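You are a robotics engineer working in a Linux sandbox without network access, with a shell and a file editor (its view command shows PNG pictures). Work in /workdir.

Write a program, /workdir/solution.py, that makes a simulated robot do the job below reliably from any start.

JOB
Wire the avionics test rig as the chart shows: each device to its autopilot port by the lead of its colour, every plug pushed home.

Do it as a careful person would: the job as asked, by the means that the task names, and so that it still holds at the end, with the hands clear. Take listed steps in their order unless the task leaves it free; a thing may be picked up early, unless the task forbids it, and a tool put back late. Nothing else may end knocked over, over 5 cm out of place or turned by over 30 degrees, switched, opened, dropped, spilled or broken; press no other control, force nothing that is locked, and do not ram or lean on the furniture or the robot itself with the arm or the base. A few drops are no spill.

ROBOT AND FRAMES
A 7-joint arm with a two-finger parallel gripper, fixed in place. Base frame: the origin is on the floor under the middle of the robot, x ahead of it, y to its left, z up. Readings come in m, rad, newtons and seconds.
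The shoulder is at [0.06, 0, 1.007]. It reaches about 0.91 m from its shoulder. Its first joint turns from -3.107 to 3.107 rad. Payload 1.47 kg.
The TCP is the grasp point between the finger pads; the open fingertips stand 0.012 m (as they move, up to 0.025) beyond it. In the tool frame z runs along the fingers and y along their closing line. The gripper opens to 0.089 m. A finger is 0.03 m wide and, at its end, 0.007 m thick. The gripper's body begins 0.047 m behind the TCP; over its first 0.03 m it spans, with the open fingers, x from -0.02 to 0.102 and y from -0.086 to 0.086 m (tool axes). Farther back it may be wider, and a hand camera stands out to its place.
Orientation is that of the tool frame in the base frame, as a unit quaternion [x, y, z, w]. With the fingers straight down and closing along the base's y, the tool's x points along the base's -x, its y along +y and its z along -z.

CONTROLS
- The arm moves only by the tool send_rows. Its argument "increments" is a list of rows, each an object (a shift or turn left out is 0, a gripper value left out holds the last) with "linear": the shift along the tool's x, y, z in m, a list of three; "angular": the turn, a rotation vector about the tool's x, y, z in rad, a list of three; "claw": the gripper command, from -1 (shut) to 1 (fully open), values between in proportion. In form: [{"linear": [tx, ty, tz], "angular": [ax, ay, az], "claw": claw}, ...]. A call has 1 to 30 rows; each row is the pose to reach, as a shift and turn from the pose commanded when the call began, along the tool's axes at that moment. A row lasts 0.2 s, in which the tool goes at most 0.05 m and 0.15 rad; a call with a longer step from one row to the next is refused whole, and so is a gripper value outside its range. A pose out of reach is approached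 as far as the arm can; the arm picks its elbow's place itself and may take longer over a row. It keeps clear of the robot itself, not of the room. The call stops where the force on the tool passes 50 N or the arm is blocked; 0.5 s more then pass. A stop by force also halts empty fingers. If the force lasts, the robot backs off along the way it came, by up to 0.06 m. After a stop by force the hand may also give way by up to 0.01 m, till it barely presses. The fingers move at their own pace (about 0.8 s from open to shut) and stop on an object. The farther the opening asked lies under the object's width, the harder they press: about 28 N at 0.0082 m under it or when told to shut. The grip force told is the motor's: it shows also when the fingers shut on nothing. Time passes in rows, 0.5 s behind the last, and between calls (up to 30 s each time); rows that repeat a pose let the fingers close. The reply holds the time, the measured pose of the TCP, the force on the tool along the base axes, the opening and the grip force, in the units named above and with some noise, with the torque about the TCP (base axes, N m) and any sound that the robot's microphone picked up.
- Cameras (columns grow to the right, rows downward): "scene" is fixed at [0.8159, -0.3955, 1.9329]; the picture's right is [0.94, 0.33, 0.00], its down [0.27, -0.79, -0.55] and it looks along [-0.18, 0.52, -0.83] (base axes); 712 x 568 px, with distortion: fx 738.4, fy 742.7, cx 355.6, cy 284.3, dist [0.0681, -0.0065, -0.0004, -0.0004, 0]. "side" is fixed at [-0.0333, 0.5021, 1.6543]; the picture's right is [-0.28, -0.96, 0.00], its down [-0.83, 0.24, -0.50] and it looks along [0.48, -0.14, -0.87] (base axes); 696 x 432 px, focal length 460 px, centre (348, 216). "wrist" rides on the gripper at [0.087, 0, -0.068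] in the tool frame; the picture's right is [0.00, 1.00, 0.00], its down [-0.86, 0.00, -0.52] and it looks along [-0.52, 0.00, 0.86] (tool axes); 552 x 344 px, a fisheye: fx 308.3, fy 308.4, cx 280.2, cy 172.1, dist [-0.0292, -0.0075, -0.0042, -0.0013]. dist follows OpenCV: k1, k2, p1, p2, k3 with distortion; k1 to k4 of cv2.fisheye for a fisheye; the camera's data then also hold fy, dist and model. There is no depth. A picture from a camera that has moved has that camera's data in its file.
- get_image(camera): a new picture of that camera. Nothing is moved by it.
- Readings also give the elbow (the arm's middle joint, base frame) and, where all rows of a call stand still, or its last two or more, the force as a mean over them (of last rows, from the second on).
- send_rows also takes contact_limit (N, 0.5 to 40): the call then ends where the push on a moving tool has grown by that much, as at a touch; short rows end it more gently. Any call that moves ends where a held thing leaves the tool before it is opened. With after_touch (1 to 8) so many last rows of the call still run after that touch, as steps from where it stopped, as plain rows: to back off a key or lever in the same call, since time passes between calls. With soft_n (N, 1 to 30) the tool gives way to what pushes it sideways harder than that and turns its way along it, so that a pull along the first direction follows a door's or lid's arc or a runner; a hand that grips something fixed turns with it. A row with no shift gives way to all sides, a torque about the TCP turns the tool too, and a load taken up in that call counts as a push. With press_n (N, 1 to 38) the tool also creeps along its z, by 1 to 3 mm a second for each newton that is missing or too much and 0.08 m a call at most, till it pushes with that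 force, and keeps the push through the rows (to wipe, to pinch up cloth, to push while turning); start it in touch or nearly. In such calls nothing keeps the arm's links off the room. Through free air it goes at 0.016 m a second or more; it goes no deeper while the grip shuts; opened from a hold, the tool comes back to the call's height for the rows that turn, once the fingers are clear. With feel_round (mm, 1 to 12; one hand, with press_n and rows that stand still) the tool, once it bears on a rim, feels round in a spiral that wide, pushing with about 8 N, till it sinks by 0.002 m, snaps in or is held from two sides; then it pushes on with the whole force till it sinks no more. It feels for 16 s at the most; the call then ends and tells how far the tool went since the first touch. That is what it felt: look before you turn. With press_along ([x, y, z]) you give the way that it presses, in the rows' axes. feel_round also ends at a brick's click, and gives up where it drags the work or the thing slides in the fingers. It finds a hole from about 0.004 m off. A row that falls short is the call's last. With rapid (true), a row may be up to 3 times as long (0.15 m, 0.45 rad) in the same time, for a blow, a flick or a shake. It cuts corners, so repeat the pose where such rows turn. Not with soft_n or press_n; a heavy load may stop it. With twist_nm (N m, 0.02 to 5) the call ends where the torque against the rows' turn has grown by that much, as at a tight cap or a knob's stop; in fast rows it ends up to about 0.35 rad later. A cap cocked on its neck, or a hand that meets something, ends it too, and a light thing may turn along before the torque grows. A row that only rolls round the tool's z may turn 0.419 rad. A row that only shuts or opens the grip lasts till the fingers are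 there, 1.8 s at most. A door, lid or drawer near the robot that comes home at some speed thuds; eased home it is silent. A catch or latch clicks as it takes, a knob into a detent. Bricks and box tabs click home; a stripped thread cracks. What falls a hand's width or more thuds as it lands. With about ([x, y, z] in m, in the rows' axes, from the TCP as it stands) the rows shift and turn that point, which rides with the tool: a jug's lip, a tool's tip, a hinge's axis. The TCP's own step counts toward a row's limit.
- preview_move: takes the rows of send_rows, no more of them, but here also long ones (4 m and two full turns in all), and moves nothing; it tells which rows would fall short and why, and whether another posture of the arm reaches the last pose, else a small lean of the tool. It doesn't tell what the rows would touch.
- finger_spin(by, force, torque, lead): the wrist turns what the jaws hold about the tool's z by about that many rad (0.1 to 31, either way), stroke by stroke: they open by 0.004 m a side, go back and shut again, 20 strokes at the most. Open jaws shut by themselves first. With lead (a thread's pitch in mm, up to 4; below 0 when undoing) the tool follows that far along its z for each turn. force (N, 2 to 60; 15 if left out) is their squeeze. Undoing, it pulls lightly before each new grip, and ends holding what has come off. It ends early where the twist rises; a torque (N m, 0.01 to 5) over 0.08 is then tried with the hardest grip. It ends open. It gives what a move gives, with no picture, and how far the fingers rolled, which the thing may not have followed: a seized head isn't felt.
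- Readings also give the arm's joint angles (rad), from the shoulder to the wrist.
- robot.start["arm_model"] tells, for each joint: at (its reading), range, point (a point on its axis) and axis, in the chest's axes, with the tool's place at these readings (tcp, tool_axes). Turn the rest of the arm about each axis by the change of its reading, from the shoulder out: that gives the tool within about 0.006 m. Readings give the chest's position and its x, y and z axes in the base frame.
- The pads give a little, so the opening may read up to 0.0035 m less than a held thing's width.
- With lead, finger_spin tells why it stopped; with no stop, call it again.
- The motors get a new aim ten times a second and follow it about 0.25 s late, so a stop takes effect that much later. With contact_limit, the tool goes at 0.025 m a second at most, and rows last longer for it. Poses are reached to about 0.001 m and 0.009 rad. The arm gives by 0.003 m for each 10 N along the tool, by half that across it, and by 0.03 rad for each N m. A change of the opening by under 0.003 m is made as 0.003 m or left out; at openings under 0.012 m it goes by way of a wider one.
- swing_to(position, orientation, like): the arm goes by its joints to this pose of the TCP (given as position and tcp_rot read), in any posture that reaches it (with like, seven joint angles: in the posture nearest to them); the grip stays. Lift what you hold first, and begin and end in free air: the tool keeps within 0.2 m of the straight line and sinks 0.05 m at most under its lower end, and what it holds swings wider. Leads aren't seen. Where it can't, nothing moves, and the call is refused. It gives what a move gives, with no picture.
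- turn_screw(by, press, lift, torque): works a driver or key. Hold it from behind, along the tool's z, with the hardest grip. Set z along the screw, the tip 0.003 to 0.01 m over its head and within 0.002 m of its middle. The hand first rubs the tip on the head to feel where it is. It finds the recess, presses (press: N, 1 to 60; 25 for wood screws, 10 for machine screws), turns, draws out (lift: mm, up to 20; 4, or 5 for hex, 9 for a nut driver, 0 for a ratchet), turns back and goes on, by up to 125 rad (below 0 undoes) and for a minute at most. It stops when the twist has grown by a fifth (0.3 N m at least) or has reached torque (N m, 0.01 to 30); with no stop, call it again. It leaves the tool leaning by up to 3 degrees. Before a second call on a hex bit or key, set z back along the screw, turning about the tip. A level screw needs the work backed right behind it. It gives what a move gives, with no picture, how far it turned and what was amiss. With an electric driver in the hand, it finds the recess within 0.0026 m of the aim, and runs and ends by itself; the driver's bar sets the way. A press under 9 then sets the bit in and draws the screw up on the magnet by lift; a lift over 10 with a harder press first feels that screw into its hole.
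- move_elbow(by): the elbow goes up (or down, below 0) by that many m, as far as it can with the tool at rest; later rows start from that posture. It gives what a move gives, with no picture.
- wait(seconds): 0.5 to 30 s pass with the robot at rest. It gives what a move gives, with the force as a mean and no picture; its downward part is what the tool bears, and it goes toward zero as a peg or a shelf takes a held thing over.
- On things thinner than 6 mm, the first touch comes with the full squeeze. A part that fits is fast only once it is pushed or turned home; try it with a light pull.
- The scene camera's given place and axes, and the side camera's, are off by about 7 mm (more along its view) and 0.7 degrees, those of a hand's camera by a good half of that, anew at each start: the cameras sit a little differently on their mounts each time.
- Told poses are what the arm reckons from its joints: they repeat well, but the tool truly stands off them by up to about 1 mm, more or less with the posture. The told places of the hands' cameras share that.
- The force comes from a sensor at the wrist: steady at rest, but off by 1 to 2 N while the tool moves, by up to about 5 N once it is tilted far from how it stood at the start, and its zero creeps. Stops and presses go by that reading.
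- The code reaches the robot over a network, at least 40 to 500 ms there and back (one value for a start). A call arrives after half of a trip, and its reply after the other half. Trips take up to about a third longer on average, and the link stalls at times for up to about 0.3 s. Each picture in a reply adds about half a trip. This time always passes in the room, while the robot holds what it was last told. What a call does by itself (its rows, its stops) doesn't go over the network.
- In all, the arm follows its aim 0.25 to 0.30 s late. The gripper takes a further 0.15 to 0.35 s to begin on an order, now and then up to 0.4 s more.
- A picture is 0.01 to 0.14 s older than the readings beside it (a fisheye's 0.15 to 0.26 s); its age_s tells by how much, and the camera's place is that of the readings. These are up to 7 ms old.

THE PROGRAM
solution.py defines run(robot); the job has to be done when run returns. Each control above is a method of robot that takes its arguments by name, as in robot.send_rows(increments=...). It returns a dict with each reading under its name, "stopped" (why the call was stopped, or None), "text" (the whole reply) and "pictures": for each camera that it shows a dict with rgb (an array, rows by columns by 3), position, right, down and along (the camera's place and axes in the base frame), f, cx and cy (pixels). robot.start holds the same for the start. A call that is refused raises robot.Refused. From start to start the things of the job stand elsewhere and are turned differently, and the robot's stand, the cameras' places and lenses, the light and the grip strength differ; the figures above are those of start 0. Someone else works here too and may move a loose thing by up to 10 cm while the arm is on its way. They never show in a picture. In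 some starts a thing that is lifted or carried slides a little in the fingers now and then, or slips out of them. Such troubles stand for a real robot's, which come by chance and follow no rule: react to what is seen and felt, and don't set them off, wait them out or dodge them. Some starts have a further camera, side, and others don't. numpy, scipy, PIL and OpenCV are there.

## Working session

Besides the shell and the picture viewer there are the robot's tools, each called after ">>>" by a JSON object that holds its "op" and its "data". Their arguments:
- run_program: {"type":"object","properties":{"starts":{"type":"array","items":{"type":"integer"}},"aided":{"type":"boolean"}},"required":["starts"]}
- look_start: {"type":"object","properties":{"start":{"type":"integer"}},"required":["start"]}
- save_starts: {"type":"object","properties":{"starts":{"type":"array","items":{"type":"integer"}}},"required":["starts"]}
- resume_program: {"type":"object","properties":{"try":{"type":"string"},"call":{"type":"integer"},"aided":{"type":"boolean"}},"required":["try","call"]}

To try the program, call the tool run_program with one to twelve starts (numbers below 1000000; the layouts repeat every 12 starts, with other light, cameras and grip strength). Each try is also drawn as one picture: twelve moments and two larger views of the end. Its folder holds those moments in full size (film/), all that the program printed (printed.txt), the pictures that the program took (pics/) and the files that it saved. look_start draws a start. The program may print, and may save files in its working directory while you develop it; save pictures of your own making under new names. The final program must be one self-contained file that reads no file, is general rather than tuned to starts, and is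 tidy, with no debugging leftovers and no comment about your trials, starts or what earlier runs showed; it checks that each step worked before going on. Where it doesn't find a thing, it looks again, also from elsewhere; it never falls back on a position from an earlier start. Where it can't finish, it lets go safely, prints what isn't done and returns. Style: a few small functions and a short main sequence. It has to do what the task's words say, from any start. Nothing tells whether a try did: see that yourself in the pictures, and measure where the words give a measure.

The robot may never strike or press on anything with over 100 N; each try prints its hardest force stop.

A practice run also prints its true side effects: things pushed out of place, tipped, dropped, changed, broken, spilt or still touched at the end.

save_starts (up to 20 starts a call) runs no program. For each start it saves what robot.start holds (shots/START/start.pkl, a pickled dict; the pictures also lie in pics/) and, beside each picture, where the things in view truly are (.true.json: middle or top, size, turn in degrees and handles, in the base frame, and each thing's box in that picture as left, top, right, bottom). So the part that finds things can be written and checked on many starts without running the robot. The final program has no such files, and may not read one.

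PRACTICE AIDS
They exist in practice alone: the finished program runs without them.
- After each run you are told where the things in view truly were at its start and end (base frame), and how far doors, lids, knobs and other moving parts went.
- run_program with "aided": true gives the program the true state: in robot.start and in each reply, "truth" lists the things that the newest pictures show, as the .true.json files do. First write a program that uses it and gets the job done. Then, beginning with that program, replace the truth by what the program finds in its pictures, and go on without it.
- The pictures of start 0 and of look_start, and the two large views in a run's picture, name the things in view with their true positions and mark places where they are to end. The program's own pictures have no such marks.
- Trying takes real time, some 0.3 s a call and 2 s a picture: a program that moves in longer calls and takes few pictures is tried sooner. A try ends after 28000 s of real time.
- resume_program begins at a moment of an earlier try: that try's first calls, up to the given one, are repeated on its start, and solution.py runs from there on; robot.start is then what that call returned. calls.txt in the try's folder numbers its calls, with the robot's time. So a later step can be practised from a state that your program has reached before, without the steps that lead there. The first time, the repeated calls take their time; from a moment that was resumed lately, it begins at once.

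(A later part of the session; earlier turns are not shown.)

```bash
cd /workdir; sed -n 420,870p dev/sol.py; cat dev/hook.py
```

```text
            if not stopped:
                path = path[30:]
            elif "left the tool" not in stopped:
                return True
            elif self.opening < 0.01:
                raise Failed("the plug has slipped out of the fingers")
            else:
                path = path[np.argmin([np.linalg.norm(position - self.aim[0]) for position, _ in part]):]
        return False

    def jaws(self, opening):
        """Opens or shuts the fingers; gives the opening that they reach."""
        for _ in range(2):
            reply = self.robot.send_rows(increments=[{"claw": 2 * opening / FULL_OPENING - 1}])
            if not self.read(reply, self.aim):
                break
        return self.opening

    def picture(self, camera="wrist"):
        """A picture, taken once the arm has come to rest."""
        self.read(self.robot.wait(seconds=0.5), self.aim)
        return self.robot.get_image(camera=camera)["pictures"][camera]

    def look(self):
        return View(self.picture(), self.frame, self.mount)


def finger_reach(tilt):
    """How far the fingers' ends stand ahead of the TCP, and under it."""
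    return (FINGER_LENGTH * np.sin(tilt) + FINGER_HALF_WIDTH * np.cos(tilt),
            FINGER_LENGTH * np.cos(tilt) + FINGER_HALF_WIDTH * np.sin(tilt))


def carrying(grip, x, y, z, yaw):
    """The hand pose that puts the middle of the held plug at this place and yaw."""
    plug, turn = grip.plug, yaw - grip.plug.yaw
    place = (x, y, z) + spin(turn) @ (grip.pose[:3] - (plug.x, plug.y, PLUG_AXIS))
    return np.r_[place, grip.pose[3] + turn, grip.pose[4]]


def carried(grip, pose):
    """Where the middle of the held plug is, and its yaw, at this hand pose."""
    yaw = grip.plug.yaw + pose[3] - grip.pose[3]
    return (*(pose - carrying(grip, 0, 0, 0, yaw))[:3], yaw)


# ---------------------------------------------------------------- the job

def find_rig(hand):
    """Goes to the places where the fixed cameras seem to show the rig, till the hand camera sees it there."""
    guesses = [match_rig(picture, np.array([0, 0, TABLE_HEIGHT, 0]), np.arange(-90, 91, 1.5) * DEG, (0.25, 1), (-0.8, 0.8), 0.003)
               for camera, picture in hand.robot.start["pictures"].items() if camera != "wrist"]
    seen = []
    for _, hand.frame in [guess for rank in zip(*guesses) for guess in rank][:8]:
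        with suppress(hand.robot.Refused):
            hand.swing(-0.07, 0, 0.35, 0, LOOK_TILT)
        score, hand.frame = match_rig(hand.picture(), hand.frame, np.arange(-6, 6.1, 0.5) * DEG, (-0.11, 0.15), (-0.48, 0.5), 0.002)[0]
        seen.append((score, hand.frame))
        if score > 0.62:
            break
    score, hand.frame = max(seen, key=lambda match: match[0])
    if score < 0.45:
        raise Failed("the rig is not in sight")


def measure_rig(hand):
    """Measures the rig's place, and the hand camera's mount, from ever more different views."""
    pictures, hand.mount, spread = [], np.zeros(6), np.r_[[0.01] * 4, [0.004] * 3, [0.007] * 3]
    for x, y, z, yaw, tilt in SIGHTINGS:
        hand.swing(x, y, z, yaw * DEG, tilt * DEG)
        pictures.append(hand.picture())
        hand.frame, hand.mount = fit_rig(pictures, hand.frame, hand.mount, spread, 0.007)


def feel_table(hand, table):
    """Touches a free place on the table, to know its height as the fingers meet it."""
    x, y = table.free_place(Plug(None, 1, 0, 0, 0), -0.1, 0, 0)
    hand.go((x, y, FINGER_LENGTH + 0.07, 0, 0), opening=0)
    hand.go((x, y, FINGER_LENGTH + 0.015, 0, 0), step=0.02)
    if hand.go((x, y, FINGER_LENGTH - 0.008, 0, 0), step=0.002, contact_limit=3):
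        hand.floor = np.clip(hand.pose[2] - FINGER_LENGTH, -0.004, 0.004)
    hand.go((x, y, 0.15, 0, 0))


def open_sockets(colour, seated):
    return sorted((socket for socket in CHART[colour] if socket not in seated), key=SOCKETS.get)


def survey(hand):
    """Looks over the table from the middle, and from the sides if something is missing.

    Gives the view from the middle, with the loose plugs, and the sockets whose plugs may not be home: those
    that were not heard to snap, or all of them after a pop that no empty socket explains.
    """
    filled, plugs = set(), []
    for y in (0, 0.25, -0.25):
        hand.swing(-0.14, y, 0.3, 0, LOOK_TILT)
        if hand.opening < 0.08:
            hand.jaws(FULL_OPENING)
        view = hand.look()
        filled |= filled_sockets(view)
        seated = filled & hand.snapped
        table = Table(view, (-0.27, 0.06), (max(y - 0.49, -0.49), min(y + 0.49, 0.49)), seated)
        overview, plugs = table if y == 0 else overview, distinct(plugs + table.plugs)
        if seated == hand.snapped and all(sum(p.colour == colour and p.score > 0.95 for p in plugs)
                                          >= len(open_sockets(colour, seated)) for colour in CHART):
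            break
    hand.snapped = set() if hand.pops > len(hand.snapped - seated) else set(seated)
    overview.seated, overview.plugs, hand.pops = seated, plugs, 0
    return overview, filled - hand.snapped


def traps(socket, colour):
    """Whether a loop from this port could fence in the second plug of a lead that is too short to go round it."""
    out, back = (abs(SOCKETS[socket] - SOCKETS[end]) for end in CHART[colour])
    return socket in PORTS and out < 0.31 and out + back > 0.37


def fenced_in(plug, begun, colour):
    """Whether a loose plug's lead could no longer be finished once the lead of this colour is."""
    device, port = CHART[colour]
    depth = 0.26 - 0.45 * abs(SOCKETS[device] - SOCKETS[port])
    return traps(port, plug.colour) and (begun or plug.x > -depth)


def step_aside(plug, sockets):
    """How far a loose plug has to go ahead, along y, so that no cord from these sockets will lie on it."""
    gaps = [SOCKETS[socket] - plug.y for socket in sockets if abs(SOCKETS[socket] - plug.y) < 0.045]
    return gaps[0] + np.copysign(0.065, plug.yaw) if gaps and plug.x > -0.085 else 0


def next_moves(table):
    """For each unfinished lead: the plug that draws it along, that plug's socket, and the other loose plug."""
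    moves = []
    for colour in CHART:
        sockets = open_sockets(colour, table.seated)
        ends = sorted([p for p in table.plugs if p.colour == colour][:len(sockets)], key=lambda p: p.y)
        if ends:
            first = 0 if np.mean([p.y for p in ends]) > np.mean([SOCKETS[s] for s in sockets]) else -1
            moves.append(Move(ends.pop(first), sockets[first], ends[0] if ends else None, 0))
    if not moves:
        raise Failed("no loose plug is in sight")
    return moves


def choose(table, setbacks):
    """The next move. A begun lead is finished first; then comes the one nearest to the rig that fences no other in.

    Before a lead is begun, the plugs that lie under its sockets have to step aside.
    """
    moves = next_moves(table)
    begun = [colour for colour in CHART if len(open_sockets(colour, table.seated)) == 1]

    def cost(move):
        colour, tried = move.plug.colour, setbacks[move.plug.colour]
        fenced = sum(fenced_in(m.plug, m.plug.colour in begun, colour) for m in moves if m is not move)
        rank = 0.2 * fenced - 0.3 if colour in begun else 2 * fenced + 0.3 * (move.other is None)
        just_shifted = any(isinstance(last, Way) for last in tried[-1:])
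        return rank - 0.15 * just_shifted + 0.07 * max(len(tried) - 2, 0) - move.plug.x

    best = min(moves, key=cost)
    for move in moves:
        aside = step_aside(move.plug, CHART[best.plug.colour])
        if aside and move is not best and best.plug.colour not in begun and len(setbacks[move.plug.colour]) < 2:
            return move._replace(aside=aside)
    return best


def inspect(hand, plug, seated):
    """Looks at a plug from straight above; gives the plug and the table round it."""
    yaw = np.clip(plug.yaw, -120 * DEG, 120 * DEG)
    hand.swing(*(plug.x, plug.y, 0.1) - 0.055 * heading(yaw), yaw, LOOK_TILT)
    table = Table(hand.look(), plug.x + np.array([-0.12, 0.12]), plug.y + np.array([-0.12, 0.12]), seated)
    near = [p for p in table.plugs if p.colour == plug.colour and apart(p, plug) < 0.035]
    if not near:
        raise Failed(f"the {plug.colour} plug is not where it was")
    return near[0], table


def plan_grasp(table, plug, tried):
    """The least crowded way to take a plug. Spans are in mm along and across the plug."""
    around = grid(np.arange(-50, 50) * CELL, np.arange(-50, 50) * CELL, 0) @ spin(plug.yaw).T + (plug.x, plug.y, 0)
    tall, low, hanging, cords = table.clutter(plug, around)

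    def area(things, back, front, middle, half_width):
        return things[50 + back:50 + front, 50 + middle - half_width:50 + middle + half_width].sum()

    def cost(way):
        if way.by_ends:
            crowd = area(tall, -44, 44, way.off, 17) + 0.3 * area(hanging, -27, 27, way.off, 17) + area(cords, -27, 27, 0, 7)
            crowd += sum(area(low & (around[..., 0] < -0.006), *span, way.off, 17) for span in ((-26, -12), (12, 26)))
        else:
            back, front = way.off - 23, way.off + 11
            crowd = area(tall, back, front, 0, 40) + area(low, back, front, 0, 23) + 0.3 * area(hanging, back, front, 0, 22)
            held = (-14, 20) if way in PLUGGING_WAYS else (max(back, -14), min(front, 14))
            crowd += 0.05 * area(cords, back, front, 0, 20) + area(cords, *held, 0, 7)
        detour = 25 + 3 * len(tried) if way in SHIFTING_WAYS else 60 * (Caught in tried[-1:])
        return crowd + 0.4 * abs(way.off) + 30 * tried.count(way) + detour

    best = min(PLUGGING_WAYS + SHIFTING_WAYS, key=cost)
    if cost(best) > 70 + 35 * len(tried):
        raise Failed(f"the {plug.colour} plug is hemmed in")
    return best


def grasp_pose(hand, plug, way, socket, least_tilt):
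    """The hand's pose for a grasp. By its sides, a plug is taken with as little tilt as the reach allows."""
    if way.by_ends:
        across = plug.yaw + np.pi / 2
        place = (plug.x, plug.y, hand.floor + FINGER_LENGTH + 0.0102) + way.off / 1000 * heading(across)
        return np.r_[place, wrap(2 * across) / 2, 0]
    for tilt in np.arange(least_tilt, 36, 2) * DEG:
        front, under = finger_reach(tilt)
        height = hand.floor + under + np.clip(0.009 - 2 * FINGER_HALF_WIDTH * np.sin(tilt), 0.001, 0.0045)
        place = (plug.x, plug.y, height) + (HALF_LENGTH - 0.004 - front + way.off / 1000) * heading(plug.yaw)
        pose = np.r_[place, plug.yaw, tilt]
        seated = carrying(Grip(plug, pose), -HALF_LENGTH, SOCKETS[socket], HOLE_HEIGHT, 0)
        if max(hand.stretch(pose), hand.stretch(seated)) < REACH:
            break
    return pose


def take(hand, plug, pose, width):
    """Comes down on a plug and shuts the fingers on it."""
    hand.go(pose + 0.055 * UP, opening=width + 0.01, rest=4)
    hand.go(pose + 0.03 * UP)
    if hand.go(pose, step=0.005, contact_limit=3) and hand.pose[2] > pose[2] + 0.0035:
        raise Failed(f"something is in the way at the {plug.colour} plug")
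    if not 0.012 < hand.jaws(0) < width + 0.0018:
        raise Failed(f"the {plug.colour} plug does not lie right in the fingers")
    return Grip(plug, np.r_[pose[:2], hand.pose[2], pose[3:]])


def let_go(hand):
    """Opens the fingers a little and lifts them clear; away from a socket, they feel for cords that hang on to them."""
    x, y, z, yaw, tilt = hand.pose
    above, at_socket = (x, y, max(z, 0.12), yaw, tilt), x > -0.04 and z > 0.045
    for opening, force in ((hand.opening + 0.008, 5), (hand.opening + 0.033, 5), (0, 8), (FULL_OPENING, 20)):
        hand.jaws(np.clip(opening, 0.02, FULL_OPENING))
        if at_socket or not hand.go(above, step=0.01, contact_limit=force):
            break
    hand.go(above, (min(x, -0.06), y, max(z, 0.15), yaw, tilt), step=0.025)


def set_down(hand, grip, table, aside=0):
    """Lays the held plug on a free place near by, or so far aside along y."""
    x, y, z, yaw = carried(grip, hand.pose)
    goal, height = table.free_place(grip.plug, x, y + aside, yaw), max(z, 0.022)
    hand.go(carrying(grip, x, y, height, yaw), carrying(grip, *goal, height, yaw), step=0.005, contact_limit=6)
    x, y, _, _ = carried(grip, hand.pose)
    hand.go(carrying(grip, x, y, PLUG_AXIS, yaw), step=0.005, contact_limit=3)


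def straighten(hand, grip, table):
    """Draws the held plug away from its lead's seated end till the cord is taut, which takes hooks and kinks out of it."""
    plug, ends = grip.plug, CHART[grip.plug.colour]
    for socket in table.seated.intersection(ends):
        side = np.sign(np.mean([SOCKETS[end] for end in ends]) - SOCKETS[socket])
        yaw = side * np.arccos((np.clip(plug.x, -0.2, -0.08) + 0.03) / LEAD_LENGTH)
        x, y, z, turned = carried(grip, hand.pose)
        slack, taut = (carrying(grip, *((-0.03, SOCKETS[socket], 0.04) + length * heading(yaw)), yaw) for length in (0.28, 0.38))
        if not hand.go(carrying(grip, x, y, max(z, 0.04), turned), slack, step=0.01, contact_limit=5):
            hand.go(taut, step=0.002, contact_limit=3)


def shift(hand, grip, way, aside, table):
    """Moves a plug that is crowded, in the way or on its side to a free place."""
    plug = grip.plug
    if way in SHIFTING_WAYS and not way.by_ends:
        drawn = (plug.x, plug.y, PLUG_AXIS + 0.002) + np.sign(way.off) * 0.025 * heading(plug.yaw)
        hand.go(carrying(grip, *drawn, plug.yaw), step=0.005, contact_limit=4)
    if hand.opening < FLAT_WIDTH:
        straighten(hand, grip, table)
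    set_down(hand, grip, table, aside)


def trail(other, goal, lane, beyond):
    """The way (x, y) that a lead's loose plug goes if the lead is drawn along a lane to its socket, and so far beyond."""
    side = np.sign(goal - other.y)

    def depth(drawn):
        return other.x + (1 - np.exp(-drawn / 0.43)) * (lane - 0.045 * (beyond < 0.05) - other.x)

    x = depth(max(abs(goal - other.y) + beyond - 0.33, 0))
    length = max(abs(goal - other.y) - min(np.sqrt(0.315 ** 2 - (x + 0.06) ** 2), LEAD_LENGTH - beyond), 0)
    drawn = np.r_[np.arange(0, length, 0.01), length]
    return np.c_[depth(drawn), other.y + side * drawn]


def plan_pull(hand, grip, socket, other, table):
    """The places (x, y, yaw) by way of which the held plug draws its lead.

    A loose other plug is to drag nothing along, and to come to lie free and outside of any loop.
    """
    plug, goal = grip.plug, SOCKETS[socket]
    if other is None:
        return [(min(plug.x, -0.08), plug.y, plug.yaw), (-0.08, goal, plug.yaw / 2), (-0.06, goal, 0)]
    side, options = np.sign(goal - other.y), []
    crowding = table.crowding(other, -side * np.pi / 2, 0.011)
    loose = [table.maps[colour] > 0.6 for colour in CHART if colour != plug.colour and open_sockets(colour, table.seated)]
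    snags = cv2.GaussianBlur(sum(loose, np.zeros(crowding.shape)), (0, 0), 6)
    fences = [SOCKETS[port] for port in table.seated if traps(port, plug.colour)]
    for lane in np.arange(-0.205, -0.044, 0.01):
        for beyond in np.arange(0, 0.371 - side * goal, 0.03):
            far = goal + side * beyond
            if beyond and hand.stretch(carrying(grip, lane, far, CARRY_HEIGHT, side * np.pi / 2)) > REACH:
                break
            way = trail(other, goal, lane, beyond)
            x, y = way[-1]
            fenced = sum(side * (fence - y) > -0.02 for fence in fences) * np.clip((x + 0.19) / 0.05, 0, 1)
            cost = crowding[table.cells(way[-1])] + 250 * snags[table.cells(way)].sum() + 100 * fenced
            options.append((cost + 600 * abs(lane - plug.x) + 150 * beyond, lane, far, plug.yaw if beyond else plug.yaw / 2))
    _, lane, far, yaw = min(options)
    return [(lane, plug.y, plug.yaw), (lane, far, yaw), (min(lane, -0.06), goal, 0)]


def before(socket):
    """The place and yaw at which a held plug waits before its socket, in sight of the hand camera."""
    return -NOSE - 0.012, SOCKETS[socket], HOLE_HEIGHT + 0.015, 0


def carry(hand, grip, socket, places, force):
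    """Draws the lead along the table, with no more than this force, and brings the held plug before its socket."""
    plug = grip.plug
    route = [(plug.x, plug.y, 0.025, plug.yaw), *((x, y, CARRY_HEIGHT, yaw) for x, y, yaw in places), before(socket)]
    if hand.go(*(carrying(grip, *place) for place in route), step=0.015, contact_limit=force):
        raise Caught(f"the {plug.colour} lead is caught")


def line_up(hand, grip, socket):
    """Looks at the held plug and the labels; gives the hand pose that has the plug level, its tip at the socket."""
    view, pose = hand.look(), hand.pose
    frame, _ = fit_rig([view.picture], hand.frame, hand.mount, np.r_[[0.002] * 3, [1e-6] * 7], 0.004)
    mouth = spin(-frame[3]) @ (frame - hand.frame)[:3] * (1, 1, 0) + (0, SOCKETS[socket], HOLE_HEIGHT)
    middle, pitch = find_held_plug(view, grip.plug.colour, np.array(carried(grip, pose)[:3]))
    tip = middle + NOSE * np.array([np.cos(pitch), 0, np.sin(pitch)])
    for askew in np.sign(pitch) * np.arange(7) * DEG:
        touch = np.r_[mouth + Rotation.from_euler("y", pitch - askew).apply(pose[:3] - tip), 0, pose[4] - pitch + askew]
        home = touch + TIP_LENGTH * FORWARD
        if home[4] > -10 * DEG and home[0] + finger_reach(max(home[4], 0))[0] < 0.001 and hand.stretch(home) < REACH + 0.005:
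            return touch
    raise (NoseUp if pitch > 6 * DEG else Failed)(f"the {grip.plug.colour} plug sits askew in the fingers")


def push(hand, touch):
    """Pushes the held plug on from where it touches, and harder if it has begun to go in; tells whether it snapped."""
    hand.sounds = ""
    for force in (24, 38):
        hand.go(touch + (0.02 + force / 2000) * FORWARD, step=0.002, contact_limit=force)
        if "snap" in hand.sounds or hand.pose[0] < touch[0] + 0.0025:
            break
    return "snap" in hand.sounds


def insert(hand, grip, socket):
    """Pushes the held plug in till it snaps, trying round the measured place if it meets the socket's face."""
    for y, z in ((0, 0), (0, -1.5), (0, 1.5), (1.2, 0), (-1.2, 0)):
        touch = line_up(hand, grip, socket) + (0, y / 1000, z / 1000, 0, 0)
        hand.go(touch - 0.01 * FORWARD, touch - 0.005 * FORWARD, step=0.01, rest=1)
        if push(hand, touch):
            return hand.snapped.add(socket)
        hand.go(touch - 0.01 * FORWARD, carrying(grip, *before(socket)), step=0.005)
    raise Failed(f"the {grip.plug.colour} plug does not go into {socket}")


def press_home(hand, socket):
    """Takes hold of a plug that is seen at its socket and pushes it home; tells whether it was there."""
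    plug = Plug(None, -HALF_LENGTH - 0.003, SOCKETS[socket], 0, 1)
    pose = grasp_pose(hand, plug, PLUGGING_WAYS[0], socket, 6) + (HOLE_HEIGHT - PLUG_AXIS) * UP
    with suppress(Failed, hand.robot.Refused):
        take(hand, plug, pose, 2 * HALF_WIDTH)
        push(hand, pose - 0.006 * FORWARD)
        hand.snapped.add(socket)
    let_go(hand)
    return socket in hand.snapped


def pick_up(hand, move, seated, tried):
    """Takes a plug in the best way that is left; gives the grip and that way."""
    plug, table = inspect(hand, move.plug, seated)
    way = plan_grasp(table, plug, tried)
    tried.append(None if move.aside else way)
    pose = grasp_pose(hand, plug, way, move.socket, 16 if NoseUp in tried else 6)
    return take(hand, plug, pose, 2 * (HALF_LENGTH if way.by_ends else HALF_WIDTH)), way


def make_move(hand, move, overview, tried):
    """Plugs a plug in, or only shifts it, and lets go. What went wrong is noted, so that the next try goes another way."""
    grip = None
    overview.plugs.remove(move.plug)
    try:
        grip, way = pick_up(hand, move, overview.seated, tried)
        if way in SHIFTING_WAYS or move.aside or hand.opening < FLAT_WIDTH:
            shift(hand, grip, way, move.aside, overview)
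        else:
            carry(hand, grip, move.socket, plan_pull(hand, grip, move.socket, move.other, overview), min(4 + len(tried), 9))
            insert(hand, grip, move.socket)
            tried.clear()
    except (Failed, hand.robot.Refused) as trouble:
        print(trouble)
        tried.append(type(trouble))
        if grip and hand.opening > 0.01:
            if isinstance(trouble, Caught):
                straighten(hand, grip, overview)
            set_down(hand, grip, overview)
    finally:
        let_go(hand)


def prepare(hand):
    """Finds and measures the rig, and feels for the table."""
    find_rig(hand)
    measure_rig(hand)
    feel_table(hand, survey(hand)[0])
    return True


def advance(hand, setbacks):
    """Looks over the work and does the next step of it; tells whether none was left."""
    overview, doubtful = survey(hand)
    if len(hand.snapped) == len(SOCKETS):
        return True
    if not any([press_home(hand, socket) for socket in sorted(doubtful)]):
        move = choose(overview, setbacks)
        make_move(hand, move, overview, setbacks[move.plug.colour])
    return False


def repeat(tries, step, hand, *args):
    """Repeats a step till it tells that it is done, also after a failure; tells whether it came to that."""
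    for _ in range(tries):
        try:
            if step(hand, *args):
                return True
        except (Failed, hand.robot.Refused) as trouble:
            print(trouble)
    return False


def run(robot):
    hand = Hand(robot)
    if repeat(3, prepare, hand) and repeat(60, advance, hand, {colour: [] for colour in CHART}):
        print("All leads are plugged in.")
    else:
        print("Not plugged in:", ", ".join(socket for socket in SOCKETS if socket not in hand.snapped))


# ======== dev logging ========
import pickle as _pk, traceback as _tb, time as _tm, copy as _cp
_LOG = []
_MAXCALLS = 620
_HAND = [None]
class _Robot:
    def __init__(s, r): s._r = r; s.start = r.start; s.Refused = r.Refused; s.n = 0
    def __getattr__(s, name):
        f = getattr(s._r, name)
        def call(**kw):
            if s.n > _MAXCALLS: raise RuntimeError('call budget')
            try:
                rep = f(**kw)
            except Exception as e:
                _LOG.append(('refused', name, kw, str(e))); raise
            s.n += 1
            h = _HAND[0]
            _LOG.append(('call', name, {k: v for k, v in kw.items() if k != 'increments'}, {k: v for k, v in rep.items() if k != 'text'},
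                         None if h is None or h.frame is None else (h.frame.copy(), h.mount.copy()), s.n))
            return rep
        return call
def _small(a):
    if isinstance(a, type): return a.__name__
    if isinstance(a, Table): return [_small(a.plugs), sorted(a.seated)]
    if isinstance(a, (Hand, View, _Robot)): return None
    if isinstance(a, np.ndarray): return a.copy() if a.size < 100 else None
    if isinstance(a, dict): return None if ('rgb' in a or 'seen' in a) else {k: _small(v) for k, v in a.items()}
    if hasattr(a, '_fields'): return {k: _small(v) for k, v in a._asdict().items()}
    if isinstance(a, (list, tuple)): return [_small(x) for x in a]
    return _cp.copy(a)
def _trace(name):
    f = globals().get(name)
    if f is None: return
    def g(*a, **k):
        _LOG.append(('in', name, _small(a)))
        try: r = f(*a, **k)
        except Exception as e:
            _LOG.append(('err', name, str(e))); raise
        _LOG.append(('out', name, _small(r) if name != 'feel_table' else a[0].floor)); return r
    globals()[name] = g
for _n in 'straighten find_rig fit_rig measure_rig feel_table survey choose inspect take plan_pull set_down carry insert let_go plan_grasp pick_up press_home line_up find_held_plug'.split(): _trace(_n)
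_init = Hand.__init__
def _i(s, *a, **k): _init(s, *a, **k); _HAND[0] = s
Hand.__init__ = _i
_run = run
def run(robot):
    t0 = _tm.time()
    try: _run(_Robot(robot))
    except Exception: print(_tb.format_exc()[-900:])
    finally:
        _pk.dump(_LOG, open('log.pkl', 'wb'))
        print('real', round(_tm.time() - t0))
```

```bash
cd /workdir; cat dev/x_kink.py; cat dev/x_roll.py; cat dev/order.py; cat dev/sv.py; cat dev/brief.py; cat dev/mkres.py; ls runs | tail -40
```

```text
def only(hand, colour, n):
    sb = {c: [] for c in CHART}
    for _ in range(n):
        overview, doubtful = survey(hand)
        moves = [m for m in next_moves(overview) if m.plug.colour == colour]
        if not moves: return
        yield overview, moves[0], sb[colour]

def roll_kink(hand, plug, anchor):
    side = np.sign(plug.y - anchor)
    def at(x, y, z, yaw, tilt):
        t = tilt * DEG
        return np.r_[np.array([x, y, z + hand.floor]) - 0.025 * (np.sin(t) * heading(yaw) - (0, 0, np.cos(t))), yaw, t]
    yaw = wrap(2 * (plug.yaw + np.pi / 2)) / 2
    x, y = plug.x, plug.y
    hand.swing(*at(x, y, 0.1, yaw, -10))
    hand.go(at(x, y, 0.07, yaw, -15), opening=0.036, rest=4); hand.go(at(x, y, 0.03, yaw, -15)); hand.go(at(x, y, 0.0108, yaw, -15), step=0.005, contact_limit=3)
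    print(' ends', hand.jaws(0))
    y2 = yaw - side * 100 * DEG
    hand.go(at(x, y, 0.04, yaw, -15), at(-0.12, anchor + side * 0.26, 0.04, y2 / 2, 30), at(-0.12, anchor + side * 0.26, 0.04, y2, 55), step=0.01)
    print(' taut', hand.go(at(-0.12, anchor + side * 0.37, 0.03, y2, 55), step=0.003, contact_limit=2.5), hand.pose)
    p = hand.pose - (0, side * 0.01, 0, 0, 0)
    hand.go(p, p - 0.025 * UP, step=0.003, contact_limit=3)
    hand.jaws(0.05)
    hand.go(hand.pose + 0.07 * UP, step=0.02); hand.go(np.r_[hand.pose[:2], 0.15, y2, 0])

def experiment(hand):
    for colour in ("white", "green"):
        kinked = False
        for overview, move, tried in only(hand, colour, 6):
            if len(open_sockets(colour, overview.seated)) == 1 and not kinked:
                kinked = True
                anchor = SOCKETS[overview.seated.intersection(CHART[colour]).pop()]
                try:
                    if colour == "green":
                        roll_kink(hand, inspect(hand, move.plug, overview.seated)[0], anchor)
                        continue
                    grip, way = pick_up(hand, move, overview.seated, [])
                    p = grip.plug
                    hand.go(carrying(grip, p.x, p.y, 0.06, p.yaw), carrying(grip, -0.1, 0, 0.13, p.yaw), carrying(grip, -0.12, -0.28, 0.09, np.pi / 2), step=0.03)
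                    print('taut', hand.go(carrying(grip, -0.12, -0.39, 0.07, np.pi / 2), step=0.003, contact_limit=3), hand.pose)
                    hand.go(carrying(grip, -0.11, -0.25, 0.06, np.pi / 2), step=0.02)
                    hand.go(carrying(grip, -0.11, -0.25, 0.012, np.pi / 2), step=0.005, contact_limit=3)
                    print('kinked', colour, way)
                except (Failed, hand.robot.Refused) as e:
                    print(e)
                let_go(hand)
            else:
                make_move(hand, move, overview, tried)

def run(robot):
    hand = Hand(robot)
    prepare(hand)
    if any(np.hypot(*(hand.frame[:2] - f)) < 0.008 for f in ((0.5975, 0.3362), (0.5587, 0.0664))):
        return experiment(hand)
    print(repeat(60, advance, hand, {colour: [] for colour in CHART}))

def upend(hand, plug, side):
    yaw = wrap(2 * (plug.yaw + np.pi / 2)) / 2
    def at(z, tilt, dx=0):
        t = tilt * DEG
        return np.r_[np.array([plug.x + dx, plug.y, z + hand.floor]) - 0.025 * (np.sin(t) * heading(yaw) - (0, 0, np.cos(t))), yaw, t]
    hand.swing(*at(0.1, -20))
    hand.go(at(0.07, -25), opening=0.036, rest=4); hand.go(at(0.03, -25)); hand.go(at(0.0105, -25), step=0.005, contact_limit=3)
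    print(' ends', hand.jaws(0))
    hand.go(at(0.04, -25), at(0.04, 45), step=0.01)
    print(hand.go(at(0.006, 45), step=0.003, contact_limit=3), hand.pose)
    hand.jaws(0.06)
    hand.go(hand.pose + 0.06 * UP, at(0.1, 0), step=0.02); hand.jaws(FULL_OPENING)
    return np.sign(heading(yaw) @ heading(plug.yaw + np.pi / 2))

def probe(hand, plug, socket):
    plug, _ = inspect(hand, plug, set())
    try: return plug, take(hand, plug, grasp_pose(hand, plug, GRASPS[0], socket, 6))
    except Failed as e: print(' ', e, hand.opening)
    let_go(hand); hand.jaws(FULL_OPENING)
    return plug, None

def run(robot):
    hand = restore(robot)
    for colour, y0, socket, way, s0 in (("orange", -0.06, "AILERON", 1, -1), ("purple", -0.03, "RUDDER", -1, -1)):
        table, _ = survey(hand)
        plug = min((p for p in table.plugs if p.colour == colour), key=lambda p: abs(p.y - y0))
        plug, _ = inspect(hand, plug, set()); print(plug)
        s = upend(hand, plug, s0)
        plug, grip = probe(hand, plug, socket)
        for v in (9, 7, 11):
            if grip: break
            plug, _ = inspect(hand, plug, set())
            plug = slide(hand, plug, Way(0, v * way, 0, 18 * way)); print(' rolled', v, way, s)
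            plug, grip = probe(hand, plug, socket)
        try:
            if grip:
                carry(hand, grip, socket, plan_pull(hand, grip, socket, None, table), 5); insert(hand, grip, socket); print('inserted')
        except Failed as e: print(e); set_down(hand, grip, table)
        let_go(hand)
import sys; sys.path.insert(0,'/workdir/dev')
from sv import *
import sol
for n in range(48,60):
    log=load('023_start%d'%n)
    plugs0=[Plug(**p) for p in [e for e in log if e[0]=='out' and e[1]=='survey'][1][2][0][0]]
    class T: pass
    t=T(); t.plugs=list(plugs0); t.seated=set(); seq=[]; sb={c:[] for c in CHART}
    while len(t.seated)<14 and len(seq)<25:
        try: p,s,o,mw=sol.choose(t,sb)
        except Failed: break
        t.plugs.remove(p)
        if mw or (p.x>-0.043):
            sb[p.colour].append(None if mw else sol.Way(True,0)); seq.append('(%s%s)'%(p.colour[0],'%+.0f'%(mw*1e3) if mw else '')); t.plugs.append(p._replace(x=min(p.x,-0.057),y=p.y+mw)); t.plugs.sort(key=lambda q:-q.score); continue
        seq.append(s[:3]); sb[p.colour]=[]; t.seated.add(s)
        if o is not None:
            t.plugs.remove(o); side=np.sign(SOCKETS[s]-o.y); x=np.clip(0.62*p.x+0.38*o.x-0.018,-0.2,-0.06)
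            y=SOCKETS[s]-side*np.sqrt(0.315**2-(x+0.06)**2)
            t.plugs.append(o._replace(x=x,y=y) if side*(y-o.y)>0 else o)
        elif len(sol.open_sockets(p.colour,t.seated))==1:
            t.plugs.append(p._replace(x=-0.08,y=SOCKETS[s]-np.sign(SOCKETS[s])*0.31))
    print(n%12,' '.join(seq))
"""sv.py OUT COLS RUN [first last]: all survey pictures of a run (from pics/), rectified"""
import sys,json,glob; sys.path.insert(0,'/workdir/dev')
from show import *
from pv import rect
def pics(run):
    out=[]
    for f in sorted(glob.glob(f'/workdir/runs/{run}/pics/*_wrist.json'),key=lambda f:int(f.split('/')[-1].split('_')[0])):
        d=json.load(open(f)); d={k:(np.array(v) if isinstance(v,list) else v) for k,v in d.items()}
        d['rgb']=cv2.imread(f.replace('.json','.png'))[...,::-1].copy(); d['n']=int(f.split('/')[-1].split('_')[0]); out.append(d)
    return out
def frame_of(run):
    log=load(run); return [e[4] for e in log if e[0]=='call' and e[4]][-1]
if __name__=='__main__':
    run=sys.argv[3]; fr,mo=frame_of(run); ims=[]
    for p in pics(run):
        v=View(p,fr,mo)
        if v.place[2]>0.3 and abs(v.place[1])<0.03 and p['n']>25:
            im=rect(v,(-0.24,0.03),(-0.38,0.40),0.00125); cv2.putText(im,'%d'%p['n'],(3,14),0,0.45,(255,0,255),1); ims.append(im)
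    if len(sys.argv)>4: ims=ims[int(sys.argv[4]):int(sys.argv[5])]
    cols=int(sys.argv[2]); ims=[np.pad(i,((0,2),(0,2),(0,0))) for i in ims]
    while len(ims)%cols: ims.append(ims[0]*0)
    cv2.imwrite(sys.argv[1],np.vstack([np.hstack(ims[i:i+cols]) for i in range(0,len(ims),cols)])[...,::-1])
"""brief.py RUN...: one line per attempt"""
import sys; sys.path.insert(0,'/workdir/dev')
from show import *
for run in sys.argv[1:]:
    log=load(run); n=0; line=''; last=None; t=0; lastfit=None
    print('===',run,end='')
    for e in log:
        if e[0]=='call':
            n=e[5]
            if 'position' in e[3] and e[4]:
                last=e[3]; fr=e[4][0]; t=last['time_s']
                if last.get('heard'): line+=' ['+str(last['heard'])+' x%.0f]'%rigpose(last,fr)[0]
                if e[2].get('contact_limit',0)>30: line+=' P38'
                if last['stopped'] and 'contact_limit' not in e[2]: line+=' STOP(%s)'%last['stopped'][:25]
        elif e[0]=='in' and e[1]=='find_held_plug': expd=e[2][2]
        elif e[0]=='out':
            if e[1]=='measure_rig': line+=' '+fmt(lastfit)
            if e[1]=='feel_table': line+=' floor %.1f z %.1f'%(e[2]*1e3,(e[2]+fr[2])*1e3)
            if e[1]=='fit_rig': lastfit=e[2]
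            if e[1]=='choose': print(line); line='%d %.0fs %s'%(n,t,(e[2]['socket']+(' ASIDE%.0f'%(e[2]['aside']*1e3) if e[2]['aside'] else '')) if isinstance(e[2],dict) else e[2][1])
            if e[1]=='inspect': line+=' '+fmt(e[2][0])
            if e[1]=='plan_grasp':
                w=e[2] if isinstance(e[2],dict) else e[2][1]; line+=' %s%.0f'%('E' if w['by_ends'] else 'S',w['off'])
            if e[1]=='straighten': line+=' STR(%.0f,%.0f,%s)'%(*rigpose(last,fr)[:2],'touch' if last['stopped'] else '')
            if e[1]=='plan_way': line+=' G%.0f'%e[2]['u'] if not(e[2]['du'] or e[2]['dv']) else ' SL(%.0f,%.0f)'%(e[2]['du'],e[2]['dv'])
            if e[1]=='plan_pull': line+=' pull%.0f,%.0f'%tuple(1e3*v for v in (e[2] if len(e[2])==2 else e[2][1][:2]))
            if e[1] =='take': line+=' w%.1f'%(last['gripper_width']*1e3)
            if e[1]=='find_held_plug': line+=' h%s p%.0f'%(','.join('%.1f'%v for v in (e[2][0]-expd)*1e3),e[2][1]/DEG)
            if e[1]=='press_home': line+=' PRESS%s'%e[2]
            if e[1]=='set_down': line+=' down'
        elif e[0]=='err' and e[1]!='line_up' and e[1]!='pick_up': line+=' !%s:%s w%.1f@%d'%(e[1],' '.join(e[2].split()[-4:]),last['gripper_width']*1e3,n)
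        elif e[0]=='refused': line+=' REFUSED '+e[3][:60]
    print(line)
"""mkres.py RUN CALL BODYFILE : builds solution.py = sol + state at that call + body + hook"""
import sys; sys.path.insert(0,'/workdir/dev')
from show import *
run,call,body=sys.argv[1],int(sys.argv[2]),open(sys.argv[3]).read()
log=load(run); n=0; floor=0; snapped=set(); sock=None
for e in log:
    if e[0]=='call':
        n=e[5]
        if n>call: break
        if e[4]: fr,mo=e[4]
        if 'snap' in str(e[3].get('heard')) and sock: snapped.add(sock)
    elif e[0]=='out' and e[1]=='feel_table': floor=e[2]
    elif e[0]=='out' and e[1]=='choose': sock=e[2]['socket'] if isinstance(e[2],dict) else e[2][1]
src=open('/workdir/dev/sol.py').read()+f'''

def restore(robot):
    hand = Hand(robot)
    hand.frame, hand.mount, hand.floor, hand.snapped = np.array({fr.tolist()}), np.array({mo.tolist()}), {float(floor)}, set({sorted(snapped)})
    return hand

'''+body+open('/workdir/dev/hook.py').read()
open('/workdir/solution.py','w').write(src); print(floor,snapped)
021_start33
022_start36
022_start37
022_start38
022_start39
022_start40
022_start41
022_start42
022_start43
022_start44
022_start45
022_start46
022_start47
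023_start48
023_start49
023_start50
023_start51
023_start52
023_start53
023_start54
023_start55
023_start56
023_start57
023_start58
023_start59
024_start1
024_start11
024_start5
025_start1
025_start10
025_start14
025_start2
025_start21
025_start3
025_start4
025_start5
025_start6
025_start7
025_start8
025_start9
```

```bash
cd /workdir; python dev/brief.py 025_start9 | cut -c1-200 | head -40; python dev/sv.py tmp/a.png 3 025_start9 0 18
```

```text
=== 025_start9 [0.7077 -0.0355 0.7285 0.0003] [0.0008 0.0043 -0.0006 0.0007 -0.0015 -0.0006] floor 0.4 z 728.9
47 82s COMPASS g(-65,65,-105°,1.44) S0 w16.0 pull-95,-230 h-2.8,-1.2,-0.2 p0 [snap x-19]
72 140s 7 g(-77,78,99°,1.49) S0 w16.0 pull-80,-108 h-0.8,-0.9,0.0 p0 [snap x-21]
96 188s ELEVATOR y(-44,-34,78°,1.40) S0 w16.0 pull-45,365 h-0.9,-1.1,-0.1 p0 [snap x-21]
121 249s 3 y(-72,7,-78°,1.40) S0 w16.0 pull-80,36 h-2.6,-1.2,-0.4 p0 [snap x-20]
145 289s POWER r(-107,58,-93°,1.47) S0 w16.0 pull-55,-365 h-2.9,-1.5,-0.1 p0 [snap x-19]
170 349s 6 r(-79,-2,81°,1.44) S0 w16.0 pull-80,-72 h-0.4,-0.8,1.6 p-8 [snap x-24]
194 390s RADIO b(-120,-23,-81°,1.44) S0 w16.0 pull-155,-165 h-1.6,-1.4,-0.3 p0 [snap x-20]
212 433s 4 b(-199,93,93°,1.45) S0 w16.0 pull-80,0 h-1.5,-1.1,-0.2 p-0 [snap x-21]
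230 470s AILERON o(-140,-58,72°,1.39) S0 w16.0 pull-45,330 h-1.1,-0.8,-0.2 p0 [snap x-21]
249 522s 1 o(-114,-2,-105°,1.06) S25 w16.0 down
266 551s 1 o(-123,-5,-102°,1.12) S0 !take:at the orange plug w26.0@272
279 574s 1 o(-126,-4,-114°,1.20) S-6 w16.0 pull-80,108 !carry:orange lead is caught w16.0@287 STR(-109,40,touch) !set_down:out of the fingers w0.0@289
296 604s 1 o(-118,0,-105°,1.15) S12 w16.0 down
313 633s 1 o(-119,-3,-105°,1.36) S0 w16.0 pull-80,108 !carry:orange lead is caught w16.0@321 STR(-105,32,touch) down
331 667s 5 w(-146,44,-87°,1.47) S0 w16.0 pull-145,-36 h-2.2,-1.2,-0.1 p0 [snap x-20]
349 705s MOTOR w(-167,252,96°,1.50) S0 w16.0 pull-80,165 h-0.6,-0.7,0.3 p-0 [snap x-22]
367 740s RUDDER p(-185,-37,90°,1.46) S0 w16.0 pull-185,280 h-1.1,-0.6,-0.2 p0 [snap x-22]
386 793s 2 p(-186,-65,-96°,1.46) S0 w16.0 pull-80,72 h-3.1,-1.5,-0.1 p-0 [snap x-19]
404 831s 1 o(-110,8,-90°,1.18) S18 w15.6 down
421 860s 1 o(-121,6,-99°,1.25) S-6 w16.0 pull-80,108 !carry:orange lead is caught w16.0@429 STR(-105,50,touch) down
439 894s 1 o(-121,11,-96°,1.40) S-13 w16.0 down
456 924s 1 o(-123,17,-102°,1.40) S0 w15.6 pull-80,108 !carry:orange lead is caught w16.0@464 STR(-108,43,touch) down
475 959s 1 o(-126,9,-105°,1.40) S12 w16.0 down
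492 988s 1 o(-130,1,-105°,1.41) S-6 w16.0 pull-80,108 !carry:orange lead is caught w16.0@500 STR(-106,52,touch) down
510 1023s 1 o(-121,17,-102°,1.39) S18 w16.0 down
527 1052s 1 o(-127,3,-102°,1.38) S0 w16.0 pull-80,108 !carry:orange lead is caught w16.0@535 STR(-106,46,touch) down
545 1087s 1 o(-120,21,-99°,1.33) S25 w16.0 down
562 1116s 1 o(-125,2,-105°,1.37) S-6 w16.0 pull-80,108 !carry:orange lead is caught w16.0@570 STR(-103,55,touch) down
580 1150s 1 o(-121,18,-102°,1.36) S-13 w16.0 down
597 1181s 1 o(-123,19,-102°,1.37) S0 w16.0 pull-80,108 !carry:orange lead is caught w16.0@605 STR(-106,48,touch) down
615 1215s 1 o(-119,21,-96°,1.29) E0 !take:call budget w35.6@621 !let_go:call budget w35.6@621
```

View /workdir/tmp/a.png

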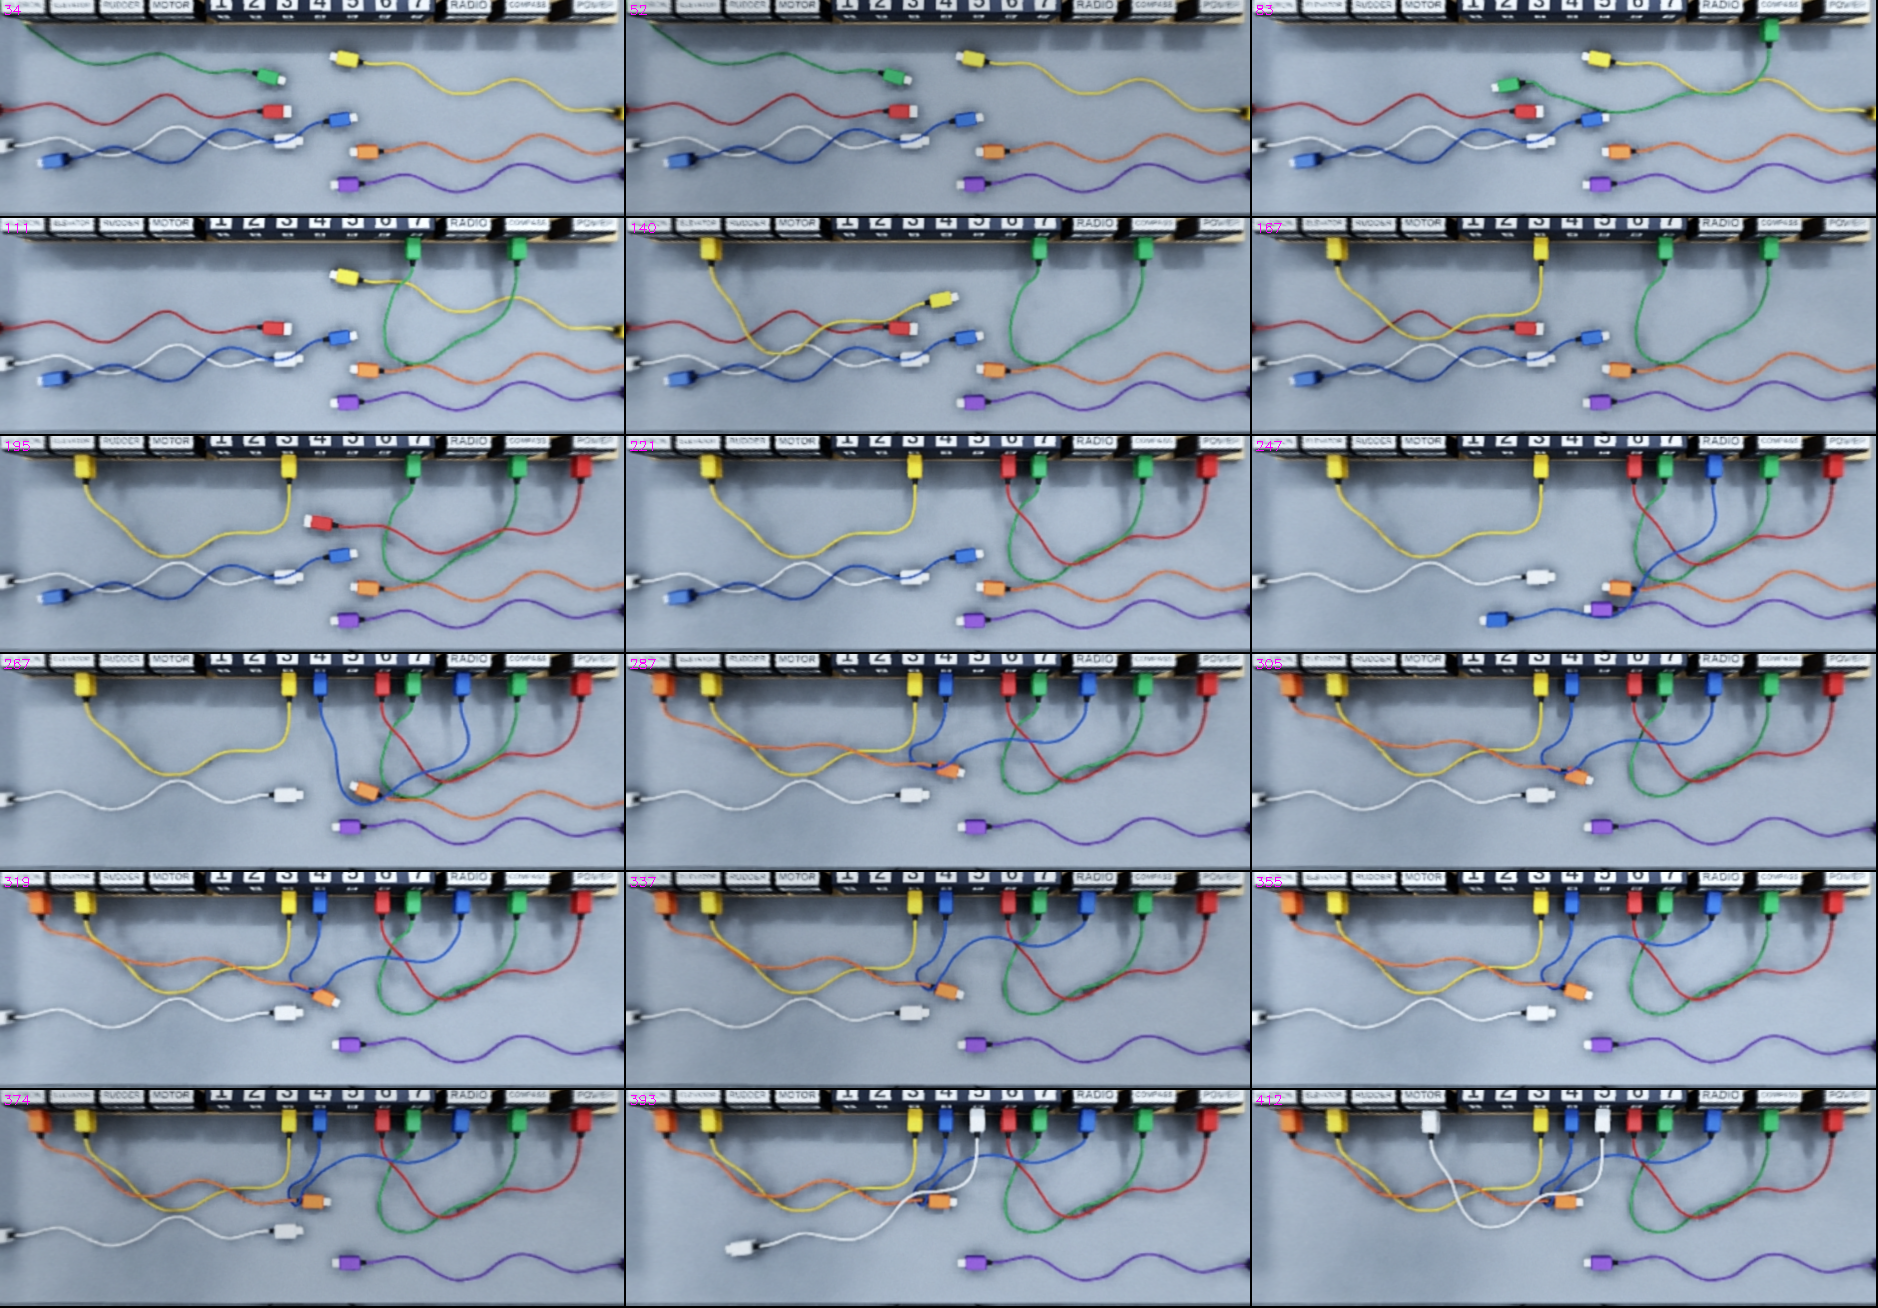

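```bash
cd /workdir; python dev/brief.py 025_start10 | cut -c1-220 | head -40; python dev/sv.py tmp/a.png 3 025_start10 0 21; ls runs | tr '\n' ' '
```

```text
=== 025_start10 [0.4398 -0.4198 0.7288 -0.7857] [0.0035 -0.0010 0.0022 0.0091 0.0037 0.0009] floor 0.6 z 729.4
41 90s AILERON ASIDE35 o(-51,-42,75°,1.38) S0 w16.1 down
60 130s POWER r(-19,68,-96°,1.40) E-3 w26.0 down
79 174s POWER r(-91,94,-126°,1.46) S0 w16.1 pull-135,-305 h-2.5,-0.5,-1.2 p2 [snap x-19]
98 236s 6 r(-107,23,90°,1.37) S25 w16.1 down
115 274s 6 r(-61,42,93°,1.40) S12 w16.1 down
132 309s 6 r(-59,43,99°,1.45) S18 w16.1 down
149 344s 6 r(-57,43,99°,1.45) S0 !take:at the red plug w25.5@155
162 371s 6 r(-57,43,102°,1.45) E-15 !take:right in the fingers w34.0@169
176 403s AILERON o(-57,-14,72°,1.06) !plan_grasp:plug is hemmed in w88.8@179
185 419s AILERON o(-57,-14,72°,1.06) !plan_grasp:plug is hemmed in w88.8@188
194 435s COMPASS g(-70,13,3°,1.28) S-13 w16.1 down
211 468s COMPASS g(-97,14,3°,1.43) S0 w16.1 pull-105,-230 h-1.0,-0.7,-0.2 p0 [snap x-22]
229 515s 7 g(-118,76,87°,1.46) S0 w16.1 pull-80,-108 h-1.2,-0.6,-0.6 p0 [snap x-21]
247 560s ELEVATOR y(-86,-38,75°,1.37) S0 w16.1 pull-145,275 h-0.5,-0.8,-0.1 p0 [snap x-22]
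266 618s 3 y(-153,-22,-87°,1.37) S0 w16.1 pull-80,36 h-1.7,-0.8,0.1 p-0 [snap x-20]
284 661s 6 r(-57,42,99°,1.27) S25 w16.3 down
301 698s 6 r(-84,38,99°,1.26) S18 w16.1 down
318 735s AILERON o(-57,-14,72°,1.38) S0 w16.1 pull-65,330 h0.3,-0.7,-0.0 p0 [snap x-20] P38
344 804s 1 o(-86,-7,-96°,0.97) !plan_grasp:plug is hemmed in w88.8@347
359 834s 1 o(-86,-7,-96°,0.97) S-13 w16.1 down [pop, thud x-140]
386 890s 1 o(-95,17,-96°,1.40) S0 w16.1 pull-80,108 h-2.8,-1.2,0.0 p0 [snap x-19]
404 933s 5 w(-142,65,-87°,1.47) E0 w26.0 down
420 968s 5 w(-130,66,-87°,1.50) S0 w16.1 pull-125,-36 h-1.3,-1.0,-0.2 p0 [snap x-20]
438 1012s MOTOR w(-141,271,93°,1.51) S0 w16.1 pull-80,165 h-0.7,-0.5,0.1 p-0 [snap x-21]
456 1055s RUDDER p(-189,-15,87°,1.46) S0 w16.1 pull-185,280 h-1.8,-0.5,-0.2 p0 [snap x-20]
475 1113s 2 p(-201,-44,-90°,1.45) S0 w16.1 pull-80,72 h-1.5,-1.1,-0.1 p0 [snap x-21]
493 1159s POWER r(-138,152,162°,1.31) S-6 w12.9 STR(-124,147,) down
509 1196s POWER r(-180,174,-156°,1.15) S12 w16.1 down
527 1242s RADIO b(-172,60,-93°,1.43) S0 w16.1 pull-155,-285 h-2.7,-0.8,-0.2 p-0 [snap x-20]
546 1305s 4 b(-177,82,93°,1.44) S0 w16.1 pull-80,0 h-0.9,-0.6,6.3 p-15 P38 h-9.6,-0.9,9.8 p12 !insert:askew in the fingers w16.1@562 down
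571 1372s 4 b(-89,-66,-3°,1.41) S-6 w16.1 pull-80,0 h-1.3,-1.0,10.0 p-13 P38 h-7.4,-1.2,16.4 p18 P38 h0.1,1.0,13.9 p-9 P38 h-8.5,-2.9,17.3 p29 P38 h-9.8,-2.9,14.7 p28 P38 !insert:not go into 4 w16.1@609 down
618 1498s 4 b(-94,-77,-36°,1.05) S0 !take:call budget w88.3@621 !let_go:call budget w88.3@621
002_start10 003_start3 004_start3 005_start3 006_start0 006_start1 006_start10 006_start11 006_start2 006_start4 006_start5 006_start6 006_start8 006_start9 007_start1 007_start3 007_start5 007_start8 008_start3 009_start0 009_start1 009_start10 009_start11 009_start2 009_start3 009_start4 009_start5 009_start6 009_start7 009_start8 009_start9 010_start0 010_start1 010_start10 010_start11 010_start2 010_start3 010_start4 010_start5 010_start6 010_start7 010_start8 010_start9 011_start1 011_start2 011_start5 012_start12 012_start13 012_start14 012_start15 012_start16 012_start17 012_start18 012_start19 012_start20 012_start21 012_start22 012_start23 013_start24 013_start25 013_start26 013_start27 013_start28 013_start29 013_start30 013_start31 013_start32 013_start33 013_start34 013_start35 015_start33 016_start33 017_start33 018_start33 019_start33 020_start33 021_start33 022_start36 022_start37 022_start38 022_start39 022_start40 022_start41 022_start42 022_start43 022_start44 022_start45 022_start46 022_start47 023_start48 023_start49 023_start50 023_start51 023_start52 023_start53 023_start54 023_start55 023_start56 023_start57 023_start58 023_start59 024_start1 024_start11 024_start5 025_start1 025_start10 025_start14 025_start2 025_start21 025_start3 025_start4 025_start5 025_start6 025_start7 025_start8 025_start9 
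```

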